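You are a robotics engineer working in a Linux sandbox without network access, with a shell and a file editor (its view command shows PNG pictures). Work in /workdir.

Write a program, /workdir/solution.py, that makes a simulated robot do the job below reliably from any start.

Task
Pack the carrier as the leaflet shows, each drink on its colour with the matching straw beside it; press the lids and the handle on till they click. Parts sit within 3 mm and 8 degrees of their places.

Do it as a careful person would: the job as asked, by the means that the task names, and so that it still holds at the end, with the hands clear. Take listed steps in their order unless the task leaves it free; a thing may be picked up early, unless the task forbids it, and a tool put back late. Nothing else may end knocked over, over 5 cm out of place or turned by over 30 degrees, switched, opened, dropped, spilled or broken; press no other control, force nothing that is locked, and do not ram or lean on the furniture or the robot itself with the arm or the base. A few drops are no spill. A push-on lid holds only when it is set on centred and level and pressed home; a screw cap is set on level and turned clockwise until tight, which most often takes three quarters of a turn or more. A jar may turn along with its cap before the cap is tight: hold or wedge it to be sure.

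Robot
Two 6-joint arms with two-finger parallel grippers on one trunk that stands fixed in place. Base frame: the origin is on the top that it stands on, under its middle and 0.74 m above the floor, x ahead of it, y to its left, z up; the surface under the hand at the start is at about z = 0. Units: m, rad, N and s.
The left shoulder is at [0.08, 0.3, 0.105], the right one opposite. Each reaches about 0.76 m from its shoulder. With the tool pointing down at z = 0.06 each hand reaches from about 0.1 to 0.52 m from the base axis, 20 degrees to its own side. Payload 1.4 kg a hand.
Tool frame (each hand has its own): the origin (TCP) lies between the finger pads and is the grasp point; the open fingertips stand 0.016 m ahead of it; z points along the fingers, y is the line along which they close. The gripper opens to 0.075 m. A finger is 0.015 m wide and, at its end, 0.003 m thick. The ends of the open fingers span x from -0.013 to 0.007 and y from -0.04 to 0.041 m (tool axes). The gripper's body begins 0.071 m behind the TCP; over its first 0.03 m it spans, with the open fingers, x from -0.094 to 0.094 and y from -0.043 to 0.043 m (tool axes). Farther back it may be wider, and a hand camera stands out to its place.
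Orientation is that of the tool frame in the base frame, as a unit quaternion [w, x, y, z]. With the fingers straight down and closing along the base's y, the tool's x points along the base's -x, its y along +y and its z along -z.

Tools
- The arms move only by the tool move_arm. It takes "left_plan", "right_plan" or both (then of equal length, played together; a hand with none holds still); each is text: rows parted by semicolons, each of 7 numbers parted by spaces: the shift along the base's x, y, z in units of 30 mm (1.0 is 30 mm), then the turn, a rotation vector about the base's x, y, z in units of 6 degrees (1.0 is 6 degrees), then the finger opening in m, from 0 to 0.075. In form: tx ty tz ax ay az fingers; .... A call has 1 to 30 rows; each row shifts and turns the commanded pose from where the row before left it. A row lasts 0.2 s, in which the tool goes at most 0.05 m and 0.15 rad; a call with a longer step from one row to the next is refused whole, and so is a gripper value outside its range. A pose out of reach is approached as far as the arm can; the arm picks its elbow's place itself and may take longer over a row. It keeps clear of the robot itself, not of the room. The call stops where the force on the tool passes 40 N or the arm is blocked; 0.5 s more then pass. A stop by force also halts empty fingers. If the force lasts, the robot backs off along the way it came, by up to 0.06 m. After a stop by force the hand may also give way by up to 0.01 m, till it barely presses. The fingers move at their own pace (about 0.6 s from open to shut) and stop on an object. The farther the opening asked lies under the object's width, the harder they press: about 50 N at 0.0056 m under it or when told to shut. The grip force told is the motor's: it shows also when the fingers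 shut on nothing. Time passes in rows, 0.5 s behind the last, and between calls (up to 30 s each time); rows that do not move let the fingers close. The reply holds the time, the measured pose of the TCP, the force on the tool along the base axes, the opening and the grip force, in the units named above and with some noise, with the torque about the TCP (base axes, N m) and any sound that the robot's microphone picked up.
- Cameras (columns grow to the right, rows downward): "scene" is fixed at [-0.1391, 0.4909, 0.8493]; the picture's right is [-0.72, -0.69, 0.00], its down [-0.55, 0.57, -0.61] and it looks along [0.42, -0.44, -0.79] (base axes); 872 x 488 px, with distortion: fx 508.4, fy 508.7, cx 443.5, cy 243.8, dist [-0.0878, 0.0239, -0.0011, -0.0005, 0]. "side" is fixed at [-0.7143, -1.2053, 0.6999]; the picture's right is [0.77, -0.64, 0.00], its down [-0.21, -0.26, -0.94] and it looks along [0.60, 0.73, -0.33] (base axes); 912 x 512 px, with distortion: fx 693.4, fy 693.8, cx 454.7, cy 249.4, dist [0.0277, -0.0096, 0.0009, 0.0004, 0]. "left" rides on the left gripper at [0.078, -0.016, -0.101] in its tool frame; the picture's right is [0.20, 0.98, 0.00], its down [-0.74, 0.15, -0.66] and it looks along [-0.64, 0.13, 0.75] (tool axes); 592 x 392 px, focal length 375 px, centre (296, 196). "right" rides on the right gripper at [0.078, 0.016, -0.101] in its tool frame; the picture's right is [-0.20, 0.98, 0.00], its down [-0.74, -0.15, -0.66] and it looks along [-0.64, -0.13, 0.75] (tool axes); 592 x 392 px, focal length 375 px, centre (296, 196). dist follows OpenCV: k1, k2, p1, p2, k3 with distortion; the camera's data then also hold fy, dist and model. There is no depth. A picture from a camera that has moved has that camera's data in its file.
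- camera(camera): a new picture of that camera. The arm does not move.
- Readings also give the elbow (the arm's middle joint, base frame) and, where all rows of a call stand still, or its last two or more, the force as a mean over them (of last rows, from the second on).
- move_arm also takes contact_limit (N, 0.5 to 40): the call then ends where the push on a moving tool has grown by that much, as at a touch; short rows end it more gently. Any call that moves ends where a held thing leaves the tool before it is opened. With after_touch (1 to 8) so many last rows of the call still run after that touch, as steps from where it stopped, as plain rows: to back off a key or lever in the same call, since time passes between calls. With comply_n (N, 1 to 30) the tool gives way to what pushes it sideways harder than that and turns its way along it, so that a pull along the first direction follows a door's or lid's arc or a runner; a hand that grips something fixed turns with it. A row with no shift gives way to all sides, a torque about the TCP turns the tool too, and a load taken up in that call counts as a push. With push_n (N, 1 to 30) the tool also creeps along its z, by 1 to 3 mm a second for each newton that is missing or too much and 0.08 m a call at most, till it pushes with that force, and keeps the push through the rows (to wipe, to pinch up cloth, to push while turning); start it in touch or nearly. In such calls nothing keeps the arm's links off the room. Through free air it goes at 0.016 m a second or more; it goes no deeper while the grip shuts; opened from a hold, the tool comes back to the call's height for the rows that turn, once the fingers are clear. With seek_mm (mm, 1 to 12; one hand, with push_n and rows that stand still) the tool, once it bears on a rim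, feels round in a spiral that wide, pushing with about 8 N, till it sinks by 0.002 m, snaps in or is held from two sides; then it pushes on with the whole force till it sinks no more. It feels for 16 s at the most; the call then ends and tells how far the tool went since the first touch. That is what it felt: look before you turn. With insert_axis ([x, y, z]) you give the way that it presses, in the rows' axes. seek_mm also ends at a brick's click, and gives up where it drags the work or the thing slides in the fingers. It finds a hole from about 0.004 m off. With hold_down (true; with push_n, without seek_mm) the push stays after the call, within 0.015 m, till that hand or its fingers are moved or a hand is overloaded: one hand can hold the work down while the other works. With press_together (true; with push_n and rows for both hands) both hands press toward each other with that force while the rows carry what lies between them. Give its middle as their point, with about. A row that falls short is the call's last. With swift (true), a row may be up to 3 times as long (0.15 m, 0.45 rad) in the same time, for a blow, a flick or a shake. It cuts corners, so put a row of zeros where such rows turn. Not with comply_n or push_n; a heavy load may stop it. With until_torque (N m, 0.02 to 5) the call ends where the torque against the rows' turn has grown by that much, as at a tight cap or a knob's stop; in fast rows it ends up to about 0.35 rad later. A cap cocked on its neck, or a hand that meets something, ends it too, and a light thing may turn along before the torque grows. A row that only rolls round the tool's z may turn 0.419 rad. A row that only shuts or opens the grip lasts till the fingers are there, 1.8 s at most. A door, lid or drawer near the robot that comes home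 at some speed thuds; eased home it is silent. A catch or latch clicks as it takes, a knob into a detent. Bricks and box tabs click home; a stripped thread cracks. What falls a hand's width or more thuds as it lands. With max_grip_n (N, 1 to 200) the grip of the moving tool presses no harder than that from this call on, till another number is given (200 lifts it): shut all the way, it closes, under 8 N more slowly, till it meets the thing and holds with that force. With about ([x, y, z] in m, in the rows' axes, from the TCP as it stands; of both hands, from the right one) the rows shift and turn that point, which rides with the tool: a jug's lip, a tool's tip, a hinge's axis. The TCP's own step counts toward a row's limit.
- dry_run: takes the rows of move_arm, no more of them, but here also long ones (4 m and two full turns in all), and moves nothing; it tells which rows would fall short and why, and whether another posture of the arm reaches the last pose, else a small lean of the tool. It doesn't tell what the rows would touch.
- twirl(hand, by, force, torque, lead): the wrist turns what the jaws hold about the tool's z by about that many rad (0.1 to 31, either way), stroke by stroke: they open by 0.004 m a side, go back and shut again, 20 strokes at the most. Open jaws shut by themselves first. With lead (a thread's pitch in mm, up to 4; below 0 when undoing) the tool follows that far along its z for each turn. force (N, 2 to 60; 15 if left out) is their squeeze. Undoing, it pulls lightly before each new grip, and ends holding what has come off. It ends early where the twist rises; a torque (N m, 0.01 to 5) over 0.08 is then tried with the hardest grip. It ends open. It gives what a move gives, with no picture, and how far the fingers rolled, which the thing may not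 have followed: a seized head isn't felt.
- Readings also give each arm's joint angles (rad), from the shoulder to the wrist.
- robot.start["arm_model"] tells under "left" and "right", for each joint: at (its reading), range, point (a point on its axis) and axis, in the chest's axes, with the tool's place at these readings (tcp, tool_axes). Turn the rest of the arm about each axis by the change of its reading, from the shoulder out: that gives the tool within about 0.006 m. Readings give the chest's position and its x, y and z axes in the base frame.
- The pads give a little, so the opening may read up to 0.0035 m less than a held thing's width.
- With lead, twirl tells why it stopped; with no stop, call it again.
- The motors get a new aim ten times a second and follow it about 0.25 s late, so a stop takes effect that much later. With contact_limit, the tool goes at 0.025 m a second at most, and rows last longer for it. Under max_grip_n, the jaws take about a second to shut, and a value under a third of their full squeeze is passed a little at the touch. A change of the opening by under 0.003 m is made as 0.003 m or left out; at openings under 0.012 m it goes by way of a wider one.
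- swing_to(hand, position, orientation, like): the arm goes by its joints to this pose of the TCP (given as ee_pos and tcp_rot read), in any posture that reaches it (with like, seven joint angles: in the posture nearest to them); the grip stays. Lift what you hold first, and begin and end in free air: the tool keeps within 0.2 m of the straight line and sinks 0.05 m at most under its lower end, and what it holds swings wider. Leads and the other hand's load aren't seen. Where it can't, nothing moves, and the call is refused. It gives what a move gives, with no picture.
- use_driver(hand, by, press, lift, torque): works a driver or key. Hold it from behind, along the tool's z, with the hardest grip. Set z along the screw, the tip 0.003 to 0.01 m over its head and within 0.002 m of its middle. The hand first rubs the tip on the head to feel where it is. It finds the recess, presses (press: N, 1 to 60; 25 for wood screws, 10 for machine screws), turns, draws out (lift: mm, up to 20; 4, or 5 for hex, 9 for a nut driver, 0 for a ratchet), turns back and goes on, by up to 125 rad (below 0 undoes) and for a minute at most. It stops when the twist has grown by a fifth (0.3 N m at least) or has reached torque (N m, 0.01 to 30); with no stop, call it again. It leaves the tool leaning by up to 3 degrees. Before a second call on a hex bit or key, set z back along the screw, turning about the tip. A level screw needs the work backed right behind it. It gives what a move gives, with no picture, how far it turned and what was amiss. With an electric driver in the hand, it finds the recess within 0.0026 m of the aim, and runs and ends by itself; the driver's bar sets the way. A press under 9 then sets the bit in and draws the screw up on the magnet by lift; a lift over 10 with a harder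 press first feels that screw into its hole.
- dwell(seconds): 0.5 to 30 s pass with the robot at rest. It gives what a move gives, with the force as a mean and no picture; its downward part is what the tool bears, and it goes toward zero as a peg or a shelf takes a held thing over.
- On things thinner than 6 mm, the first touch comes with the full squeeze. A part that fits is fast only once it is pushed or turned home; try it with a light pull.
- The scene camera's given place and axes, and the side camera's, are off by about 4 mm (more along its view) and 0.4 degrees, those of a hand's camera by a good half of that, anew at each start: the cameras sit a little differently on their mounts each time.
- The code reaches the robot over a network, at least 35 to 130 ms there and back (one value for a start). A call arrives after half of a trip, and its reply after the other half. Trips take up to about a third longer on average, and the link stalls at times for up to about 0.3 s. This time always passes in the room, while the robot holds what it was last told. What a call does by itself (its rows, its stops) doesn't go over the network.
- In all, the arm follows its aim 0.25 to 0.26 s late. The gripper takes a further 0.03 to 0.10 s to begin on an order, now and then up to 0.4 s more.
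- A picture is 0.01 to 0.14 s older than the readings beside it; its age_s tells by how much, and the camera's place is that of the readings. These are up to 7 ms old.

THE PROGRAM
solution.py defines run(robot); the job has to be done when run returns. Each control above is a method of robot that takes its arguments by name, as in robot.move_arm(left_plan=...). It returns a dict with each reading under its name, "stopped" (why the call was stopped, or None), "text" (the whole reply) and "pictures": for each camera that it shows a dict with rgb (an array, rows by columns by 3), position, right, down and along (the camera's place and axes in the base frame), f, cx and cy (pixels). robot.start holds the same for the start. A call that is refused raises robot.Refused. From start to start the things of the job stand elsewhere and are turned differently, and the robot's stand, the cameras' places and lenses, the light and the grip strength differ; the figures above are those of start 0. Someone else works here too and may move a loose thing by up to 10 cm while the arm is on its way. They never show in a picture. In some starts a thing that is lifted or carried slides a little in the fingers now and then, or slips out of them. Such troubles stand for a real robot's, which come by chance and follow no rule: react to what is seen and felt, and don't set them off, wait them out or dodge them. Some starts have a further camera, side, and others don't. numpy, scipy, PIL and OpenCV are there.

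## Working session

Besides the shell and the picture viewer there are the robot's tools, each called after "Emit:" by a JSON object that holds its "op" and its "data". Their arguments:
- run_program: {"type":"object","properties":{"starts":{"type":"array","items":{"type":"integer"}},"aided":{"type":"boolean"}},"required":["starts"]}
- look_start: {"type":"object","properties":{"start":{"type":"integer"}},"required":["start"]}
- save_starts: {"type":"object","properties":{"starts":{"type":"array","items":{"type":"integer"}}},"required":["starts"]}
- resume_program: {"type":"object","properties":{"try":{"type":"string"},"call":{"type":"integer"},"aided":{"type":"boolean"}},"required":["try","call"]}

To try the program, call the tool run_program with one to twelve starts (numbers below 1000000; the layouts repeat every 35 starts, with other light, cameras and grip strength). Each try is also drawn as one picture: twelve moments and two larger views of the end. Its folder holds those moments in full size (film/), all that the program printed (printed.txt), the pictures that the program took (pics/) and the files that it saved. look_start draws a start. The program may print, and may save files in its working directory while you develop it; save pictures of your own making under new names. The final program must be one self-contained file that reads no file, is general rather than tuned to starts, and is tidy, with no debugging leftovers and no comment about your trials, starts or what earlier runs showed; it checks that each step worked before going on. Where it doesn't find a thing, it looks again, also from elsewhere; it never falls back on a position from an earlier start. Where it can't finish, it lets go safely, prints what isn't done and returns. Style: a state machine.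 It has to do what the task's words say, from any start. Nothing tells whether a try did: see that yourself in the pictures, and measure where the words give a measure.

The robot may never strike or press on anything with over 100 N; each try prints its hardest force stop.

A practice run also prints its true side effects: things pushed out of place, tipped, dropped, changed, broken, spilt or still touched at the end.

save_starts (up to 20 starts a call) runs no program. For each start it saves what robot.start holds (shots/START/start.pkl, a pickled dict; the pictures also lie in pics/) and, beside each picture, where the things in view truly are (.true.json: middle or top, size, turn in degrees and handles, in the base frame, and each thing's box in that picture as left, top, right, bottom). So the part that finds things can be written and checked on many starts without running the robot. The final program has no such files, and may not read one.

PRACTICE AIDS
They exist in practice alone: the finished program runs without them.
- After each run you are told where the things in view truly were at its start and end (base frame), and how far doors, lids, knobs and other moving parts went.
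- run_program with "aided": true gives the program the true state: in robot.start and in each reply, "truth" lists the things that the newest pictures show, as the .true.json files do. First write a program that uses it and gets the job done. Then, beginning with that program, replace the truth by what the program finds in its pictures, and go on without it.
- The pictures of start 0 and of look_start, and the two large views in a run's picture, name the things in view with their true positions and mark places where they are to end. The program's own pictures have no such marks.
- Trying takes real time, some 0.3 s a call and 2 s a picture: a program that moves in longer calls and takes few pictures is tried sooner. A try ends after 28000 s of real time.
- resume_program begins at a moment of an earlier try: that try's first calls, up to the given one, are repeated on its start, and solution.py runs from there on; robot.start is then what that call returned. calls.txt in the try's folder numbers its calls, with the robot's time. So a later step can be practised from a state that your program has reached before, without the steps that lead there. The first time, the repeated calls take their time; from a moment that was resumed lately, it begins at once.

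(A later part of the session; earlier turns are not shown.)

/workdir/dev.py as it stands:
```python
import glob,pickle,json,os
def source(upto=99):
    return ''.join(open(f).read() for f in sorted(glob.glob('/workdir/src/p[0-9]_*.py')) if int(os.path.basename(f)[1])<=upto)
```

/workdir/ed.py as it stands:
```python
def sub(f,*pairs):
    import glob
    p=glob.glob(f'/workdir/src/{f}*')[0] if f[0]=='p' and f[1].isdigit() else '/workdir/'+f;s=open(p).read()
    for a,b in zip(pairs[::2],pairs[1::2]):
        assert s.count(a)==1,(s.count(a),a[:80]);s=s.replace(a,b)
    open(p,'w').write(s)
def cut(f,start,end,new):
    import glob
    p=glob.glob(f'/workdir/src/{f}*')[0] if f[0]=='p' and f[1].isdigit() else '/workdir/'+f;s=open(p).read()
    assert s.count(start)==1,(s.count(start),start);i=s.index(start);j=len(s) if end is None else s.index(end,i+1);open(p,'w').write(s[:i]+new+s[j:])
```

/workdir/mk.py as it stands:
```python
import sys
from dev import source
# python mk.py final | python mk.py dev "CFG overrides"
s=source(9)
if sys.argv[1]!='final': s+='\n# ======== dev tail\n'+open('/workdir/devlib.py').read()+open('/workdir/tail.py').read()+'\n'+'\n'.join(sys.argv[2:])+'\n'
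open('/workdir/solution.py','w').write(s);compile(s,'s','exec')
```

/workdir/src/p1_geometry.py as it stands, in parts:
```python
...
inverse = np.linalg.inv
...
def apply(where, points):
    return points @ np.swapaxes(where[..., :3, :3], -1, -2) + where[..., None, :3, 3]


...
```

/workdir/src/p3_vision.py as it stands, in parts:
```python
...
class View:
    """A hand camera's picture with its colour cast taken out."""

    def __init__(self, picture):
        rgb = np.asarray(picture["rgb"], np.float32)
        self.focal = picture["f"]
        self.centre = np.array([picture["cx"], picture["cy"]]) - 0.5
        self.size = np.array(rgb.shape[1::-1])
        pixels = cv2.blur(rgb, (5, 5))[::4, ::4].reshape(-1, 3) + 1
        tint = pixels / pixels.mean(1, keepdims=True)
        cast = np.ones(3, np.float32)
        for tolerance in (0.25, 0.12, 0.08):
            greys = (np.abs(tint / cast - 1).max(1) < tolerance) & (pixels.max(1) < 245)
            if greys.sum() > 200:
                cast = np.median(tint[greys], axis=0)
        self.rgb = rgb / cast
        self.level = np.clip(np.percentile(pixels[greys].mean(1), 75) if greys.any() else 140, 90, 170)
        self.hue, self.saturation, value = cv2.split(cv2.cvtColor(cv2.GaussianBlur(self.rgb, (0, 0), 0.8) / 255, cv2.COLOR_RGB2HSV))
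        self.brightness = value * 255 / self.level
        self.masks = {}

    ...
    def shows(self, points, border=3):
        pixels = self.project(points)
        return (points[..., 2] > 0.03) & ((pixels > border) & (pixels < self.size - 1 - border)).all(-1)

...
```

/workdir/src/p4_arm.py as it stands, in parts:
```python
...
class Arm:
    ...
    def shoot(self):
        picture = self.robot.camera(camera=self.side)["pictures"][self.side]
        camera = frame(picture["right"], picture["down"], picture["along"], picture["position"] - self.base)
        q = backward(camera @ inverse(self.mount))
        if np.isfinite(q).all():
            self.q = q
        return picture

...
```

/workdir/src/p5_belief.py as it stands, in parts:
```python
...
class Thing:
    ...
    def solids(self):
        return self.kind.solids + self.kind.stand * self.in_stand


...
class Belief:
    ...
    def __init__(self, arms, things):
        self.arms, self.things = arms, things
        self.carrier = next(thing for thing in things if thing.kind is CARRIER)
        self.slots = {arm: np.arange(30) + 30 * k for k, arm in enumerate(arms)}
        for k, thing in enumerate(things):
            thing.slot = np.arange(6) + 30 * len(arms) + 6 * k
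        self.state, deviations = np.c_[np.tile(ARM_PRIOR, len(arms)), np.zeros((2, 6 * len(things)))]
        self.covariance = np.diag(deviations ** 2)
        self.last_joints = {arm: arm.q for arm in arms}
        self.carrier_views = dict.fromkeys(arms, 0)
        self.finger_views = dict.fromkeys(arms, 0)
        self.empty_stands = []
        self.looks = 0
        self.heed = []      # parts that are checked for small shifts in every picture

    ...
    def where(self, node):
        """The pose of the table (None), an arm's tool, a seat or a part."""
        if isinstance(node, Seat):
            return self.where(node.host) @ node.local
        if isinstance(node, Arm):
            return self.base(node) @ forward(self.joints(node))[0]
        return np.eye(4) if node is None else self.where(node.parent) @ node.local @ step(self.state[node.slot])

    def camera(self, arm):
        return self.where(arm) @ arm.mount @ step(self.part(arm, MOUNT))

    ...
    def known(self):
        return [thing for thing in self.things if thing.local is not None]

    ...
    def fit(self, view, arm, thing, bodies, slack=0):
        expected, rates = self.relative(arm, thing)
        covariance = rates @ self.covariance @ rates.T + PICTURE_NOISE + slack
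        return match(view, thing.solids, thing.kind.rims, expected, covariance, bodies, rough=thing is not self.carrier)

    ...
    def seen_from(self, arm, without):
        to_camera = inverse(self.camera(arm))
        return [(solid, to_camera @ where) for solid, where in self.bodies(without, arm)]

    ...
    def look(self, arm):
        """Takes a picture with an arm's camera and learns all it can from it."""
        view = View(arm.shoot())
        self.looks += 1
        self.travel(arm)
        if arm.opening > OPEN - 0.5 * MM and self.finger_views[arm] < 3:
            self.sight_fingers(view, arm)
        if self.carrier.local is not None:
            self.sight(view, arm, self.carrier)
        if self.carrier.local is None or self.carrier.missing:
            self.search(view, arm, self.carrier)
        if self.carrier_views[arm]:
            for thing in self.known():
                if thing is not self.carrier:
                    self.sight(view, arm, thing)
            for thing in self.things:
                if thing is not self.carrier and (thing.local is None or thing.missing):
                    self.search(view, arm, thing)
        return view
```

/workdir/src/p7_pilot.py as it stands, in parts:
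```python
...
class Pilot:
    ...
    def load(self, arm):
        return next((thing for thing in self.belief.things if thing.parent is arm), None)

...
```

View /workdir/view/p112.png

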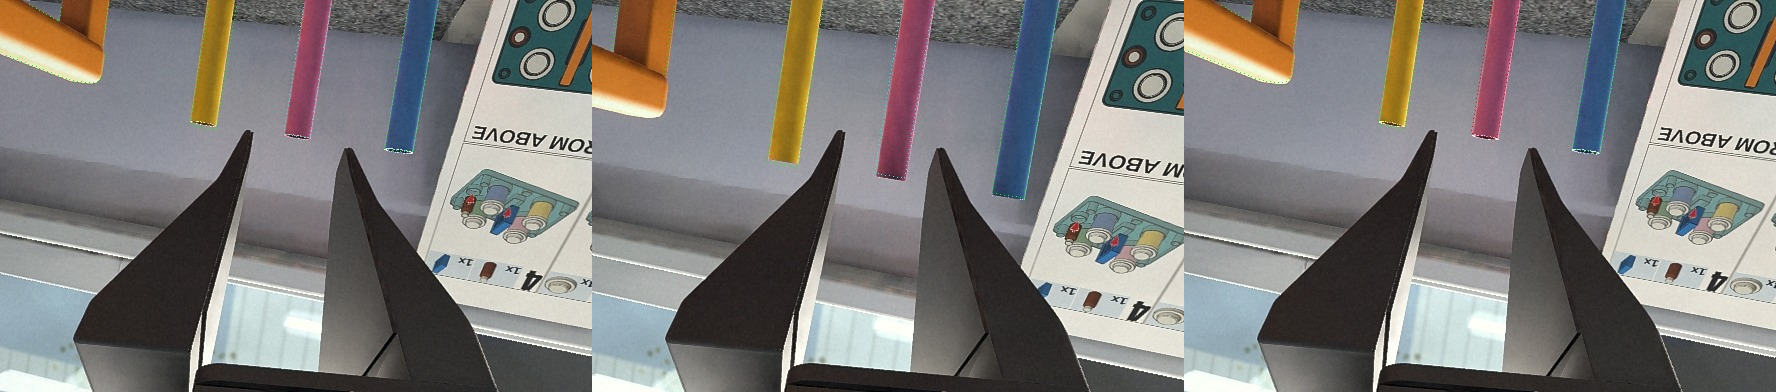

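```bash
cd /workdir && cat > e21.py <<'E'
from ed import *
sub('p3','''    """A hand camera's picture with its colour cast taken out."""

    def __init__(self, picture):
''','''    """A hand camera's picture with its colour cast taken out. A coloured wall can pass for a cast in one picture,
    so each adds its estimate to the camera's list of `casts`, of which the median counts."""

    def __init__(self, picture, casts):
''','''        self.rgb = rgb / cast
''','''        casts.append(cast)
        self.rgb = rgb / np.median(casts, axis=0)
''')
sub('p5','''        view = View(arm.shoot())
''','''        view = View(arm.shoot(), self.casts[arm])
''','''        self.empty_stands = []
''','''        self.casts = {arm: [] for arm in arms}
        self.empty_stands = []
''')
E
python e21.py && cat > an69.py <<'E'
from rp import *
import collections
for run in sys.argv[1:]:
    casts={'left':[],'right':[]}; R=collections.defaultdict(list)
    for f in sorted(glob.glob(f'runs/{run}/st/look*.pkl')):
        d=load(f); j=d['job']; b=j.belief; arm=next(a for a in j.arms if a.side==d['side'])
        vs=[View(d['pic'],[]),View(d['pic'],casts[d['side']])]
        if b.looks<10: continue
        dev=np.abs(casts[d['side']][-1]-np.median(casts[d['side']],0)).max()
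        if dev<0.02: continue
        for t in b.known():
            if t.missing: continue
            bodies=b.seen_from(arm,[t]); anchor=apply(inverse(b.camera(arm))@b.where(t),t.kind.solids[0].skin)
            if not vs[0].shows(anchor).any() or anchor[:,2].min()>0.45: continue
            fs=[b.fit(v,arm,t,bodies) for v in vs]
            if all(fs) and fs[0].count>40: R[t.kind.name+(' '+t.kind.solids[0].colour if t.kind.name=='straw' else '')].append([x.support for x in fs])
    c=np.array(casts['left']); print(run,'cast',np.median(c,0).round(3),'sd',c.std(0).round(3),'|',' '.join('%s %d:%d>%d'%(k,len(v),(np.array(v)[:,0]<=.68).sum(),(np.array(v)[:,1]<=.68).sum()) for k,v in R.items()),flush=True)
E
(OMP_NUM_THREADS=1 timeout 560 python an69.py 028_start112 026_start73 028_start105 028_start107 028_start109 028_start111 027_start99 027_start101 > o1.txt 2>&1 & OMP_NUM_THREADS=1 timeout 560 python an69.py 028_start106 028_start108 028_start110 028_start113 028_start114 028_start115 027_start95 027_start97 > o2.txt 2>&1; wait); cat o1.txt o2.txt | sed 's/straw /s/g' | cut -c1-260
```

```text
028_start112 cast [1. 1. 1.] sd [0. 0. 0.] | drink 6:0>0 ice pack 8:0>0 lid 13:0>0 sblue 6:0>0 syellow 11:0>0 spink 14:4>0 bottle 1:0>0 handle 16:0>0 carrier 1:0>0 sgreen 4:0>0
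026_start73 cast [1. 1. 1.] sd [0. 0. 0.] | drink 28:0>0 bottle 6:0>0 ice pack 12:0>0 lid 47:0>0 syellow 21:0>0 spink 16:2>0 sblue 16:0>0 sgreen 9:0>0 handle 18:0>0 carrier 5:4>3
028_start105 cast [1. 1. 1.] sd [0. 0. 0.] | sblue 3:0>0 syellow 4:0>0 spink 3:0>0 handle 3:0>0
028_start107 cast [1. 1. 1.] sd [0. 0. 0.] | lid 10:0>0 sgreen 2:0>0 syellow 4:0>0 spink 3:0>0 sblue 3:0>0 drink 1:0>0
028_start109 cast [1. 1. 1.] sd [0. 0. 0.] | lid 11:0>0 syellow 6:0>0 spink 6:0>0 sgreen 1:0>0
028_start111 cast [1. 1. 1.] sd [0. 0. 0.] | carrier 6:0>0 drink 3:0>0 lid 21:1>1 sgreen 7:0>0 sblue 5:0>0 syellow 7:0>0 spink 8:0>0 handle 2:0>0
027_start99 cast [1.1 1.  1. ] sd [0. 0. 0.] | drink 1:0>0 ice pack 1:0>0 lid 8:0>0 sgreen 2:0>0 syellow 6:0>0 spink 5:0>0 handle 3:0>0
027_start101 cast [1. 1. 1.] sd [0. 0. 0.] | drink 3:0>0 ice pack 3:0>0 lid 25:0>0 spink 12:3>0 sblue 17:0>0 syellow 9:0>0 handle 7:0>0 sgreen 1:0>0
028_start106 cast [1. 1. 1.] sd [0. 0. 0.] | lid 2:0>0 syellow 2:0>0 spink 7:0>0
028_start108 cast [1.1 1.  1. ] sd [0. 0. 0.] | lid 8:0>0 spink 8:0>0 sblue 10:0>0 syellow 11:0>0 handle 14:0>0 sgreen 2:0>0
028_start110 cast [1. 1. 1.] sd [0. 0. 0.] | drink 3:0>0 ice pack 2:0>0 sgreen 3:0>0 sblue 5:0>0 syellow 6:0>0 spink 2:0>0 handle 7:0>0
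028_start113 cast [1. 1. 1.] sd [0. 0. 0.] | lid 5:0>0 sgreen 2:0>0 syellow 5:0>0 spink 5:1>0
028_start114 cast [1. 1. 1.] sd [0. 0. 0.] | lid 3:0>0 sblue 2:0>0 spink 4:0>0 syellow 1:0>0
028_start115 cast [1. 1. 1.] sd [0. 0. 0.] | drink 2:0>0 ice pack 2:0>0 lid 3:0>0 spink 4:0>0 bottle 1:0>0 sgreen 2:0>0 sblue 3:0>1 syellow 4:1>1 handle 2:0>0
027_start95 cast [1. 1. 1.] sd [0. 0. 0.] | 
027_start97 cast [1. 1. 1.] sd [0. 0. 0.] | lid 1:0>0 syellow 5:0>0 spink 5:0>0 sblue 3:0>0 handle 3:0>0
```

```bash
cd /workdir && python mk.py dev "MAX_REC=25" && cp -r src src_bak10 && grep -n "View(" devlib.py tail.py src/*.py
```

```text
src/p5_belief.py:359:        view = View(arm.shoot(), self.casts[arm])
```

Emit:
{"op": "run_program", "data": {"starts": [112,116,117,118,119,120,121,122,123,124,125,126], "aided": true}}

```text
start 112: the program ran to its end; ended at 800 s after 488 calls; force stops 0; side effects: none; picture: runs/029_start112/film.png
truly, at the start (base frame, m): cup carrier middle [0.335, 0.224, 0.022], turned -85.0 degrees; jelly drink middle [0.251, 0.487, 0.046], turned -86.0 degrees; wide straw middle [0.47, -0.085, 0.078], turned -90.0 degrees; jelly drink middle [0.327, 0.608, 0.046], turned -86.0 degrees; wide straw middle [0.47, 0.005, 0.078], turned -90.0 degrees; jelly drink middle [0.336, 0.494, 0.046], turned -86.0 degrees; wide straw middle [0.47, -0.13, 0.078], turned -90.0 degrees; jelly drink middle [0.242, 0.602, 0.046], turned -86.0 degrees; wide straw middle [0.47, -0.04, 0.078], turned -90.0 degrees; tall ice pack middle [0.422, 0.616, 0.038], turned -86.0 degrees; syrup bottle middle [0.43, 0.501, 0.039], turned -86.0 degrees; drink lid middle [0.265, -0.007, 0.014], turned -90.0 degrees; drink lid middle [0.265,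 -0.095, 0.014], turned -90.0 degrees; drink lid middle [0.36, -0.007, 0.014], turned -90.0 degrees; drink lid middle [0.36, -0.095, 0.014], turned -90.0 degrees; carrier handle middle [0.38, -0.18, 0.074], turned -90.0 degrees
truly, at the end (base frame, m): cup carrier middle [0.335, 0.223, 0.022], turned -85.0 degrees; jelly drink middle [0.372, 0.289, 0.05], turned -110.0 degrees; wide straw middle [0.393, 0.339, 0.082], turned -70.0 degrees; jelly drink middle [0.382, 0.167, 0.05], turned -155.0 degrees; wide straw middle [0.41, 0.118, 0.082], turned -55.0 degrees; jelly drink middle [0.286, 0.281, 0.05], turned -125.0 degrees; wide straw middle [0.261, 0.329, 0.082], turned -10.0 degrees; jelly drink middle [0.296, 0.159, 0.05], turned -170.0 degrees; wide straw middle [0.278, 0.107, 0.082], turned -56.0 degrees; tall ice pack middle [0.335, 0.223, 0.042], turned -85.0 degrees; syrup bottle middle [0.343, 0.118, 0.043], turned -96.0 degrees; drink lid middle [0.372, 0.289, 0.097], turned -10.0 degrees; drink lid middle [0.296, 0.159, 0.097], turned -10.0 degrees; drink lid middle [0.382, 0.167, 0.097], turned -55.0 degrees; drink lid middle [0.286, 0.281, 0.097], turned -100.0 degrees; carrier handle middle [0.335, 0.223, 0.078], turned -85.0 degrees
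handle: set down, to be taken up another way
done 15 calls 488 looks 144

start 116: the program ran to its end; ended at 931 s after 564 calls; force stops 0; side effects: none; picture: runs/029_start116/film.png
truly, at the start (base frame, m): cup carrier middle [0.321, 0.181, 0.022], turned 167.0 degrees; jelly drink middle [0.202, 0.495, 0.046], turned -100.0 degrees; wide straw middle [0.47, -0.085, 0.078], turned -90.0 degrees; jelly drink middle [0.305, 0.594, 0.046], turned -100.0 degrees; wide straw middle [0.47, 0.005, 0.078], turned -90.0 degrees; jelly drink middle [0.286, 0.481, 0.046], turned -100.0 degrees; wide straw middle [0.47, -0.13, 0.078], turned -90.0 degrees; jelly drink middle [0.221, 0.609, 0.046], turned -100.0 degrees; wide straw middle [0.47, -0.04, 0.078], turned -90.0 degrees; tall ice pack middle [0.399, 0.578, 0.038], turned -100.0 degrees; syrup bottle middle [0.379, 0.465, 0.039], turned -100.0 degrees; drink lid middle [0.265, -0.007, 0.014], turned -90.0 degrees; drink lid middle [0.265, -0.095, 0.014], turned -90.0 degrees; drink lid middle [0.36, -0.007, 0.014], turned -90.0 degrees; drink lid middle [0.36, -0.095, 0.014], turned -90.0 degrees; carrier handle middle [0.38, -0.18, 0.074], turned -90.0 degrees
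truly, at the end (base frame, m): cup carrier middle [0.321, 0.181, 0.022], turned 167.0 degrees; jelly drink middle [0.37, 0.126, 0.05], turned 173.0 degrees; wide straw middle [0.415, 0.092, 0.082], turned -58.0 degrees; jelly drink middle [0.251, 0.153, 0.05], turned 173.0 degrees; wide straw middle [0.199, 0.141, 0.082], turned -43.0 degrees; jelly drink middle [0.389, 0.21, 0.05], turned -157.0 degrees; wide straw middle [0.444, 0.22, 0.082], turned -73.0 degrees; jelly drink middle [0.27, 0.237, 0.05], turned 173.0 degrees; wide straw middle [0.228, 0.27, 0.082], turned -58.0 degrees; tall ice pack middle [0.321, 0.18, 0.042], turned 168.0 degrees; syrup bottle middle [0.216, 0.204, 0.043], turned -98.0 degrees; drink lid middle [0.37, 0.126, 0.097], turned -59.0 degrees; drink lid middle [0.27, 0.237, 0.097], turned -11.0 degrees; drink lid middle [0.389, 0.21, 0.097], turned -28.0 degrees; drink lid middle [0.251, 0.153, 0.097], turned -117.0 degrees; carrier handle middle [0.321, 0.181, 0.078], turned -13.0 degrees
handle: set down, to be taken up another way
done 15 calls 564 looks 159

start 117: the program ran to its end; ended at 956 s after 582 calls; force stops 0; side effects: none; picture: runs/029_start117/film.png
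truly, at the start (base frame, m): cup carrier middle [0.325, 0.199, 0.022], turned -176.0 degrees; jelly drink middle [0.245, 0.436, 0.046], turned -72.0 degrees; wide straw middle [0.47, -0.085, 0.078], turned -90.0 degrees; jelly drink middle [0.29, 0.572, 0.046], turned -72.0 degrees; wide straw middle [0.47, 0.005, 0.078], turned -90.0 degrees; jelly drink middle [0.326, 0.463, 0.046], turned -72.0 degrees; wide straw middle [0.47, -0.13, 0.078], turned -90.0 degrees; jelly drink middle [0.209, 0.545, 0.046], turned -72.0 degrees; wide straw middle [0.47, -0.04, 0.078], turned -90.0 degrees; tall ice pack middle [0.38, 0.602, 0.038], turned -72.0 degrees; syrup bottle middle [0.416, 0.492, 0.039], turned -72.0 degrees; drink lid middle [0.265, -0.007, 0.014], turned -90.0 degrees; drink lid middle [0.265, -0.095, 0.014], turned -90.0 degrees; drink lid middle [0.36, -0.007, 0.014], turned -90.0 degrees; drink lid middle [0.36, -0.095, 0.014], turned -90.0 degrees; carrier handle middle [0.38, -0.18, 0.074], turned -90.0 degrees
truly, at the end (base frame, m): cup carrier middle [0.326, 0.199, 0.022], turned -176.0 degrees; jelly drink middle [0.388, 0.161, 0.05], turned -127.0 degrees; wide straw middle [0.441, 0.142, 0.082], turned -41.0 degrees; jelly drink middle [0.267, 0.153, 0.05], turned -157.0 degrees; wide straw middle [0.219, 0.125, 0.082], turned -72.0 degrees; jelly drink middle [0.382, 0.246, 0.05], turned -113.0 degrees; wide straw middle [0.432, 0.272, 0.082], turned -26.0 degrees; jelly drink middle [0.261, 0.239, 0.05], turned -143.0 degrees; wide straw middle [0.21, 0.257, 0.082], turned -41.0 degrees; tall ice pack middle [0.325, 0.2, 0.042], turned -176.0 degrees; syrup bottle middle [0.22, 0.192, 0.043], turned -158.0 degrees; drink lid middle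 [0.382, 0.246, 0.097], turned -71.0 degrees; drink lid middle [0.267, 0.153, 0.097], turned -86.0 degrees; drink lid middle [0.388, 0.161, 0.097], turned -73.0 degrees; drink lid middle [0.261, 0.239, 0.097], turned -37.0 degrees; carrier handle middle [0.326, 0.199, 0.078], turned 4.0 degrees
lid of the blue drink: the part isn't where it was
lid of the blue drink: set down, to be taken up another way
handle: set down, to be taken up another way
done 15 calls 582 looks 165

start 118: the program ran to its end; ended at 836 s after 539 calls; force stops 0; side effects: none; picture: runs/029_start118/film.png
truly, at the start (base frame, m): cup carrier middle [0.386, 0.226, 0.022], turned -87.0 degrees; jelly drink middle [0.238, 0.472, 0.046], turned -78.0 degrees; wide straw middle [0.47, -0.085, 0.078], turned -90.0 degrees; jelly drink middle [0.298, 0.602, 0.046], turned -78.0 degrees; wide straw middle [0.47, 0.005, 0.078], turned -90.0 degrees; jelly drink middle [0.322, 0.489, 0.046], turned -78.0 degrees; wide straw middle [0.47, -0.13, 0.078], turned -90.0 degrees; jelly drink middle [0.215, 0.585, 0.046], turned -78.0 degrees; wide straw middle [0.47, -0.04, 0.078], turned -90.0 degrees; tall ice pack middle [0.391, 0.621, 0.038], turned -78.0 degrees; syrup bottle middle [0.415, 0.509, 0.039], turned -78.0 degrees; drink lid middle [0.265, -0.007, 0.014], turned -90.0 degrees; drink lid middle [0.265, -0.095, 0.014], turned -90.0 degrees; drink lid middle [0.36, -0.007, 0.014], turned -90.0 degrees; drink lid middle [0.36, -0.095, 0.014], turned -90.0 degrees; carrier handle middle [0.38, -0.18, 0.074], turned -90.0 degrees
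truly, at the end (base frame, m): cup carrier middle [0.386, 0.226, 0.022], turned -87.0 degrees; jelly drink middle [0.427, 0.29, 0.05], turned -117.0 degrees; wide straw middle [0.447, 0.34, 0.082], turned -87.0 degrees; jelly drink middle [0.431, 0.166, 0.05], turned -136.0 degrees; wide straw middle [0.458, 0.118, 0.082], turned -58.0 degrees; jelly drink middle [0.34, 0.286, 0.05], turned -105.0 degrees; wide straw middle [0.316, 0.334, 0.082], turned -27.0 degrees; jelly drink middle [0.345, 0.163, 0.05], turned -165.0 degrees; wide straw middle [0.326, 0.112, 0.082], turned -58.0 degrees; tall ice pack middle [0.386, 0.227, 0.042], turned -87.0 degrees; syrup bottle middle [0.39, 0.12, 0.043], turned -90.0 degrees; drink lid middle [0.427, 0.29, 0.097], turned -42.0 degrees; drink lid middle [0.34, 0.286, 0.097], turned -11.0 degrees; drink lid middle [0.431, 0.166, 0.097], turned -73.0 degrees; drink lid middle [0.345, 0.163, 0.097], turned -147.0 degrees; carrier handle middle [0.386, 0.226, 0.078], turned -87.0 degrees
handle: set down, to be taken up another way
done 15 calls 539 looks 148

start 119: the program ran to its end; ended at 809 s after 512 calls; force stops 0; side effects: none; picture: runs/029_start119/film.png
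truly, at the start (base frame, m): cup carrier middle [0.366, -0.016, 0.022], turned 72.0 degrees; jelly drink middle [0.243, 0.236, 0.046], turned -91.0 degrees; wide straw middle [0.471, -0.336, 0.078], turned -90.0 degrees; jelly drink middle [0.33, 0.35, 0.046], turned -91.0 degrees; wide straw middle [0.471, -0.247, 0.078], turned -90.0 degrees; jelly drink middle [0.328, 0.235, 0.046], turned -91.0 degrees; wide straw middle [0.471, -0.382, 0.078], turned -90.0 degrees; jelly drink middle [0.245, 0.351, 0.046], turned -91.0 degrees; wide straw middle [0.471, -0.291, 0.078], turned -90.0 degrees; tall ice pack middle [0.425, 0.348, 0.038], turned -91.0 degrees; syrup bottle middle [0.423, 0.233, 0.039], turned -91.0 degrees; drink lid middle [0.267, -0.258, 0.014], turned -90.0 degrees; drink lid middle [0.266, -0.346, 0.014], turned -90.0 degrees; drink lid middle [0.362, -0.258, 0.014], turned -90.0 degrees; drink lid middle [0.361, -0.346, 0.014], turned -90.0 degrees; carrier handle middle [0.381, -0.431, 0.074], turned -90.0 degrees
truly, at the end (base frame, m): cup carrier middle [0.366, -0.016, 0.022], turned 72.0 degrees; jelly drink middle [0.305, -0.06, 0.05], turned -139.0 degrees; wide straw middle [0.268, -0.101, 0.082], turned -49.0 degrees; jelly drink middle [0.344, 0.056, 0.05], turned -140.0 degrees; wide straw middle [0.339, 0.11, 0.082], turned -19.0 degrees; jelly drink middle [0.387, -0.087, 0.05], turned -125.0 degrees; wide straw middle [0.394, -0.143, 0.082], turned -65.0 degrees; jelly drink middle [0.425, 0.03, 0.05], turned -155.0 degrees; wide straw middle [0.464, 0.068, 0.082], turned -49.0 degrees; tall ice pack middle [0.366, -0.016, 0.042], turned -109.0 degrees; syrup bottle middle [0.4, 0.085, 0.043], turned 85.0 degrees; drink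 lid middle [0.387, -0.087, 0.097], turned -94.0 degrees; drink lid middle [0.305, -0.06, 0.097], turned -108.0 degrees; drink lid middle [0.425, 0.03, 0.097], turned -49.0 degrees; drink lid middle [0.344, 0.056, 0.097], turned -35.0 degrees; carrier handle middle [0.366, -0.016, 0.078], turned -108.0 degrees
done 15 calls 512 looks 143

start 120: the program ran to its end; ended at 784 s after 478 calls; force stops 0; side effects: none; picture: runs/029_start120/film.png
truly, at the start (base frame, m): cup carrier middle [0.335, 0.055, 0.022], turned -174.0 degrees; jelly drink middle [0.26, 0.284, 0.046], turned -83.0 degrees; wide straw middle [0.47, -0.285, 0.078], turned -90.0 degrees; jelly drink middle [0.33, 0.409, 0.046], turned -83.0 degrees; wide straw middle [0.47, -0.195, 0.078], turned -90.0 degrees; jelly drink middle [0.344, 0.295, 0.046], turned -83.0 degrees; wide straw middle [0.47, -0.33, 0.078], turned -90.0 degrees; jelly drink middle [0.246, 0.399, 0.046], turned -83.0 degrees; wide straw middle [0.47, -0.24, 0.078], turned -90.0 degrees; tall ice pack middle [0.424, 0.421, 0.038], turned -83.0 degrees; syrup bottle middle [0.438, 0.306, 0.039], turned -83.0 degrees; drink lid middle [0.265, -0.207, 0.014], turned -90.0 degrees; drink lid middle [0.265, -0.295, 0.014], turned -90.0 degrees; drink lid middle [0.36, -0.207, 0.014], turned -90.0 degrees; drink lid middle [0.36, -0.295, 0.014], turned -90.0 degrees; carrier handle middle [0.38, -0.38, 0.074], turned -90.0 degrees
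truly, at the end (base frame, m): cup carrier middle [0.335, 0.055, 0.022], turned -174.0 degrees; jelly drink middle [0.4, 0.021, 0.05], turned -135.0 degrees; wide straw middle [0.453, 0.002, 0.082], turned -54.0 degrees; jelly drink middle [0.278, 0.007, 0.05], turned -151.0 degrees; wide straw middle [0.232, -0.023, 0.082], turned -53.0 degrees; jelly drink middle [0.39, 0.105, 0.05], turned -136.0 degrees; wide straw middle [0.438, 0.133, 0.082], turned -9.0 degrees; jelly drink middle [0.268, 0.092, 0.05], turned -166.0 degrees; wide straw middle [0.217, 0.108, 0.082], turned -38.0 degrees; tall ice pack middle [0.335, 0.055, 0.042], turned -173.0 degrees; syrup bottle middle [0.229, 0.043, 0.043], turned 179.0 degrees; drink lid middle [0.39, 0.105, 0.097], turned -81.0 degrees; drink lid middle [0.278, 0.007, 0.097], turned -37.0 degrees; drink lid middle [0.4, 0.021, 0.097], turned -83.0 degrees; drink lid middle [0.268, 0.092, 0.097], turned -25.0 degrees; carrier handle middle [0.335, 0.055, 0.078], turned 6.0 degrees
done 15 calls 478 looks 137

start 121: the program ran to its end; ended at 901 s after 563 calls; force stops 0; side effects: none; picture: runs/029_start121/film.png
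truly, at the start (base frame, m): cup carrier middle [0.347, 0.208, 0.022], turned -89.0 degrees; jelly drink middle [0.191, 0.482, 0.046], turned -96.0 degrees; wide straw middle [0.47, -0.085, 0.078], turned -90.0 degrees; jelly drink middle [0.288, 0.587, 0.046], turned -96.0 degrees; wide straw middle [0.47, 0.005, 0.078], turned -90.0 degrees; jelly drink middle [0.276, 0.473, 0.046], turned -96.0 degrees; wide straw middle [0.47, -0.13, 0.078], turned -90.0 degrees; jelly drink middle [0.204, 0.597, 0.046], turned -96.0 degrees; wide straw middle [0.47, -0.04, 0.078], turned -90.0 degrees; tall ice pack middle [0.383, 0.577, 0.038], turned -96.0 degrees; syrup bottle middle [0.37, 0.463, 0.039], turned -96.0 degrees; drink lid middle [0.265, -0.007, 0.014], turned -90.0 degrees; drink lid middle [0.265, -0.095, 0.014], turned -90.0 degrees; drink lid middle [0.36, -0.007, 0.014], turned -90.0 degrees; drink lid middle [0.36, -0.095, 0.014], turned -90.0 degrees; carrier handle middle [0.38, -0.18, 0.074], turned -90.0 degrees
truly, at the end (base frame, m): cup carrier middle [0.347, 0.208, 0.022], turned -89.0 degrees; jelly drink middle [0.39, 0.271, 0.05], turned -125.0 degrees; wide straw middle [0.411, 0.321, 0.082], turned -74.0 degrees; jelly drink middle [0.392, 0.149, 0.05], turned -167.0 degrees; wide straw middle [0.417, 0.099, 0.082], turned -58.0 degrees; jelly drink middle [0.305, 0.268, 0.05], turned -144.0 degrees; wide straw middle [0.279, 0.318, 0.082], turned -14.0 degrees; jelly drink middle [0.306, 0.147, 0.05], turned 178.0 degrees; wide straw middle [0.284, 0.095, 0.082], turned -59.0 degrees; tall ice pack middle [0.347, 0.208, 0.042], turned -88.0 degrees; syrup bottle middle [0.35, 0.1, 0.043], turned 69.0 degrees; drink lid middle [0.39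, 0.271, 0.097], turned -43.0 degrees; drink lid middle [0.306, 0.147, 0.097], turned -41.0 degrees; drink lid middle [0.392, 0.149, 0.097], turned -87.0 degrees; drink lid middle [0.305, 0.268, 0.097], turned -102.0 degrees; carrier handle middle [0.347, 0.208, 0.078], turned -89.0 degrees
blue drink: the part has left the fingers
handle: set down, to be taken up another way
done 15 calls 563 looks 151

start 122: the simulator could not run this start; take another

start 123: the program ran to its end; ended at 901 s after 544 calls; force stops 0; side effects: none; picture: runs/029_start123/film.png
truly, at the start (base frame, m): cup carrier middle [0.354, 0.221, 0.022], turned 76.0 degrees; jelly drink middle [0.23, 0.483, 0.046], turned -76.0 degrees; wide straw middle [0.47, -0.085, 0.078], turned -90.0 degrees; jelly drink middle [0.284, 0.615, 0.046], turned -76.0 degrees; wide straw middle [0.47, 0.005, 0.078], turned -90.0 degrees; jelly drink middle [0.313, 0.504, 0.046], turned -76.0 degrees; wide straw middle [0.47, -0.13, 0.078], turned -90.0 degrees; jelly drink middle [0.202, 0.594, 0.046], turned -76.0 degrees; wide straw middle [0.47, -0.04, 0.078], turned -90.0 degrees; tall ice pack middle [0.376, 0.639, 0.038], turned -76.0 degrees; syrup bottle middle [0.405, 0.527, 0.039], turned -76.0 degrees; drink lid middle [0.265, -0.007, 0.014], turned -90.0 degrees; drink lid middle [0.265, -0.095, 0.014], turned -90.0 degrees; drink lid middle [0.36, -0.007, 0.014], turned -90.0 degrees; drink lid middle [0.36, -0.095, 0.014], turned -90.0 degrees; carrier handle middle [0.38, -0.18, 0.074], turned -90.0 degrees
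truly, at the end (base frame, m): cup carrier middle [0.354, 0.221, 0.022], turned 76.0 degrees; jelly drink middle [0.297, 0.173, 0.05], turned -149.0 degrees; wide straw middle [0.264, 0.129, 0.082], turned -58.0 degrees; jelly drink middle [0.325, 0.29, 0.05], turned -134.0 degrees; wide straw middle [0.316, 0.345, 0.082], turned -14.0 degrees; jelly drink middle [0.38, 0.152, 0.05], turned -149.0 degrees; wide straw middle [0.392, 0.098, 0.082], turned -104.0 degrees; jelly drink middle [0.409, 0.269, 0.05], turned -120.0 degrees; wide straw middle [0.445, 0.313, 0.082], turned -29.0 degrees; tall ice pack middle [0.354, 0.222, 0.042], turned -104.0 degrees; syrup bottle middle [0.378, 0.325, 0.043], turned 61.0 degrees; drink lid middle [0.38, 0.152, 0.097], turned -28.0 degrees; drink lid middle [0.297, 0.173, 0.097], turned -28.0 degrees; drink lid middle [0.409, 0.269, 0.097], turned -43.0 degrees; drink lid middle [0.325, 0.29, 0.097], turned -88.0 degrees; carrier handle middle [0.354, 0.221, 0.078], turned -103.0 degrees
handle: set down, to be taken up another way
done 15 calls 544 looks 152

start 124: the program ran to its end; ended at 971 s after 605 calls; force stops 0; side effects: none; picture: runs/029_start124/film.png
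truly, at the start (base frame, m): cup carrier middle [0.36, 0.08, 0.022], turned 176.0 degrees; jelly drink middle [0.252, 0.356, 0.046], turned -84.0 degrees; wide straw middle [0.47, -0.235, 0.078], turned -90.0 degrees; jelly drink middle [0.325, 0.479, 0.046], turned -84.0 degrees; wide straw middle [0.47, -0.145, 0.078], turned -90.0 degrees; jelly drink middle [0.337, 0.365, 0.046], turned -84.0 degrees; wide straw middle [0.47, -0.28, 0.078], turned -90.0 degrees; jelly drink middle [0.241, 0.47, 0.046], turned -84.0 degrees; wide straw middle [0.47, -0.19, 0.078], turned -90.0 degrees; tall ice pack middle [0.42, 0.489, 0.038], turned -84.0 degrees; syrup bottle middle [0.431, 0.375, 0.039], turned -84.0 degrees; drink lid middle [0.265, -0.157, 0.014], turned -90.0 degrees; drink lid middle [0.265, -0.245, 0.014], turned -90.0 degrees; drink lid middle [0.36, -0.157, 0.014], turned -90.0 degrees; drink lid middle [0.36, -0.245, 0.014], turned -90.0 degrees; carrier handle middle [0.38, -0.33, 0.074], turned -90.0 degrees
truly, at the end (base frame, m): cup carrier middle [0.36, 0.08, 0.022], turned 176.0 degrees; jelly drink middle [0.416, 0.033, 0.05], turned -151.0 degrees; wide straw middle [0.466, 0.007, 0.082], turned -64.0 degrees; jelly drink middle [0.295, 0.043, 0.05], turned -162.0 degrees; wide straw middle [0.244, 0.022, 0.082], turned -79.0 degrees; jelly drink middle [0.423, 0.12, 0.05], turned -117.0 degrees; wide straw middle [0.476, 0.137, 0.082], turned -49.0 degrees; jelly drink middle [0.301, 0.128, 0.05], turned -119.0 degrees; wide straw middle [0.254, 0.154, 0.082], turned -94.0 degrees; tall ice pack middle [0.359, 0.081, 0.042], turned 176.0 degrees; syrup bottle middle [0.254, 0.089, 0.043], turned -178.0 degrees; drink lid middle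 [0.416, 0.033, 0.097], turned -49.0 degrees; drink lid middle [0.301, 0.128, 0.097], turned -20.0 degrees; drink lid middle [0.423, 0.12, 0.097], turned -49.0 degrees; drink lid middle [0.295, 0.043, 0.097], turned -34.0 degrees; carrier handle middle [0.36, 0.08, 0.078], turned -4.0 degrees
pink drink: the part has left the fingers
done 15 calls 605 looks 159

start 125: the program ran to its end; ended at 1071 s after 641 calls; force stops 0; side effects: none; picture: runs/029_start125/film.png
truly, at the start (base frame, m): cup carrier middle [0.333, 0.191, 0.022], turned -6.0 degrees; jelly drink middle [0.186, 0.482, 0.046], turned -97.0 degrees; wide straw middle [0.47, -0.085, 0.078], turned -90.0 degrees; jelly drink middle [0.284, 0.586, 0.046], turned -97.0 degrees; wide straw middle [0.47, 0.005, 0.078], turned -90.0 degrees; jelly drink middle [0.27, 0.471, 0.046], turned -97.0 degrees; wide straw middle [0.47, -0.13, 0.078], turned -90.0 degrees; jelly drink middle [0.2, 0.596, 0.046], turned -97.0 degrees; wide straw middle [0.47, -0.04, 0.078], turned -90.0 degrees; tall ice pack middle [0.379, 0.574, 0.038], turned -97.0 degrees; syrup bottle middle [0.365, 0.46, 0.039], turned -97.0 degrees; drink lid middle [0.265, -0.007, 0.014], turned -90.0 degrees; drink lid middle [0.265, -0.095, 0.014], turned -90.0 degrees; drink lid middle [0.36, -0.007, 0.014], turned -90.0 degrees; drink lid middle [0.36, -0.095, 0.014], turned -90.0 degrees; carrier handle middle [0.38, -0.18, 0.074], turned -90.0 degrees
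truly, at the end (base frame, m): cup carrier middle [0.333, 0.191, 0.022], turned -6.0 degrees; jelly drink middle [0.276, 0.239, 0.05], turned -148.0 degrees; wide straw middle [0.23, 0.267, 0.082], turned -37.0 degrees; jelly drink middle [0.397, 0.228, 0.05], turned -148.0 degrees; wide straw middle [0.451, 0.245, 0.082], turned -36.0 degrees; jelly drink middle [0.267, 0.154, 0.05], turned -178.0 degrees; wide straw middle [0.216, 0.137, 0.082], turned -99.0 degrees; jelly drink middle [0.389, 0.142, 0.05], turned 167.0 degrees; wide straw middle [0.437, 0.113, 0.082], turned -53.0 degrees; tall ice pack middle [0.333, 0.191, 0.042], turned 174.0 degrees; syrup bottle middle [0.439, 0.18, 0.043], turned -133.0 degrees; drink lid middle [0.389, 0.142, 0.097], turned -80.0 degrees; drink lid middle [0.276, 0.239, 0.097], turned -37.0 degrees; drink lid middle [0.397, 0.228, 0.097], turned -63.0 degrees; drink lid middle [0.267, 0.154, 0.097], turned -112.0 degrees; carrier handle middle [0.333, 0.191, 0.078], turned -6.0 degrees
lid of the green drink: the part isn't where it was
yellow straw: the part doesn't go in, and the other hand can't see it there
yellow straw: the part doesn't go in, and the other hand can't see it there
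yellow straw: the part doesn't go in, and the other hand can't see it there
yellow straw: set down, to be taken up another way
handle: set down, to be taken up another way
done 15 calls 641 looks 188

start 126: the program ran to its end; ended at 795 s after 500 calls; force stops 0; side effects: none; picture: runs/029_start126/film.png
truly, at the start (base frame, m): cup carrier middle [0.353, 0.205, 0.022], turned -90.0 degrees; jelly drink middle [0.256, 0.466, 0.046], turned -89.0 degrees; wide straw middle [0.47, -0.085, 0.078], turned -90.0 degrees; jelly drink middle [0.339, 0.583, 0.046], turned -89.0 degrees; wide straw middle [0.47, 0.005, 0.078], turned -90.0 degrees; jelly drink middle [0.341, 0.468, 0.046], turned -89.0 degrees; wide straw middle [0.47, -0.13, 0.078], turned -90.0 degrees; jelly drink middle [0.254, 0.581, 0.046], turned -89.0 degrees; wide straw middle [0.47, -0.04, 0.078], turned -90.0 degrees; tall ice pack middle [0.434, 0.585, 0.038], turned -89.0 degrees; syrup bottle middle [0.436, 0.47, 0.039], turned -89.0 degrees; drink lid middle [0.265, -0.007, 0.014], turned -90.0 degrees; drink lid middle [0.265, -0.095, 0.014], turned -90.0 degrees; drink lid middle [0.36, -0.007, 0.014], turned -90.0 degrees; drink lid middle [0.36, -0.095, 0.014], turned -90.0 degrees; carrier handle middle [0.38, -0.18, 0.074], turned -90.0 degrees
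truly, at the end (base frame, m): cup carrier middle [0.353, 0.205, 0.022], turned -90.0 degrees; jelly drink middle [0.394, 0.267, 0.05], turned -118.0 degrees; wide straw middle [0.418, 0.317, 0.082], turned -75.0 degrees; jelly drink middle [0.395, 0.145, 0.05], turned -164.0 degrees; wide straw middle [0.42, 0.094, 0.082], turned -59.0 degrees; jelly drink middle [0.309, 0.266, 0.05], turned -133.0 degrees; wide straw middle [0.287, 0.316, 0.082], turned -15.0 degrees; jelly drink middle [0.309, 0.145, 0.05], turned -177.0 degrees; wide straw middle [0.287, 0.094, 0.082], turned -60.0 degrees; tall ice pack middle [0.352, 0.206, 0.042], turned -90.0 degrees; syrup bottle middle [0.352, 0.099, 0.043], turned -117.0 degrees; drink lid middle [0.394, 0.267, 0.097], turned -13.0 degrees; drink lid middle [0.309, 0.145, 0.097], turned -14.0 degrees; drink lid middle [0.395, 0.145, 0.097], turned -29.0 degrees; drink lid middle [0.309, 0.266, 0.097], turned -105.0 degrees; carrier handle middle [0.353, 0.205, 0.078], turned -90.0 degrees
handle: set down, to be taken up another way
done 15 calls 500 looks 139
```

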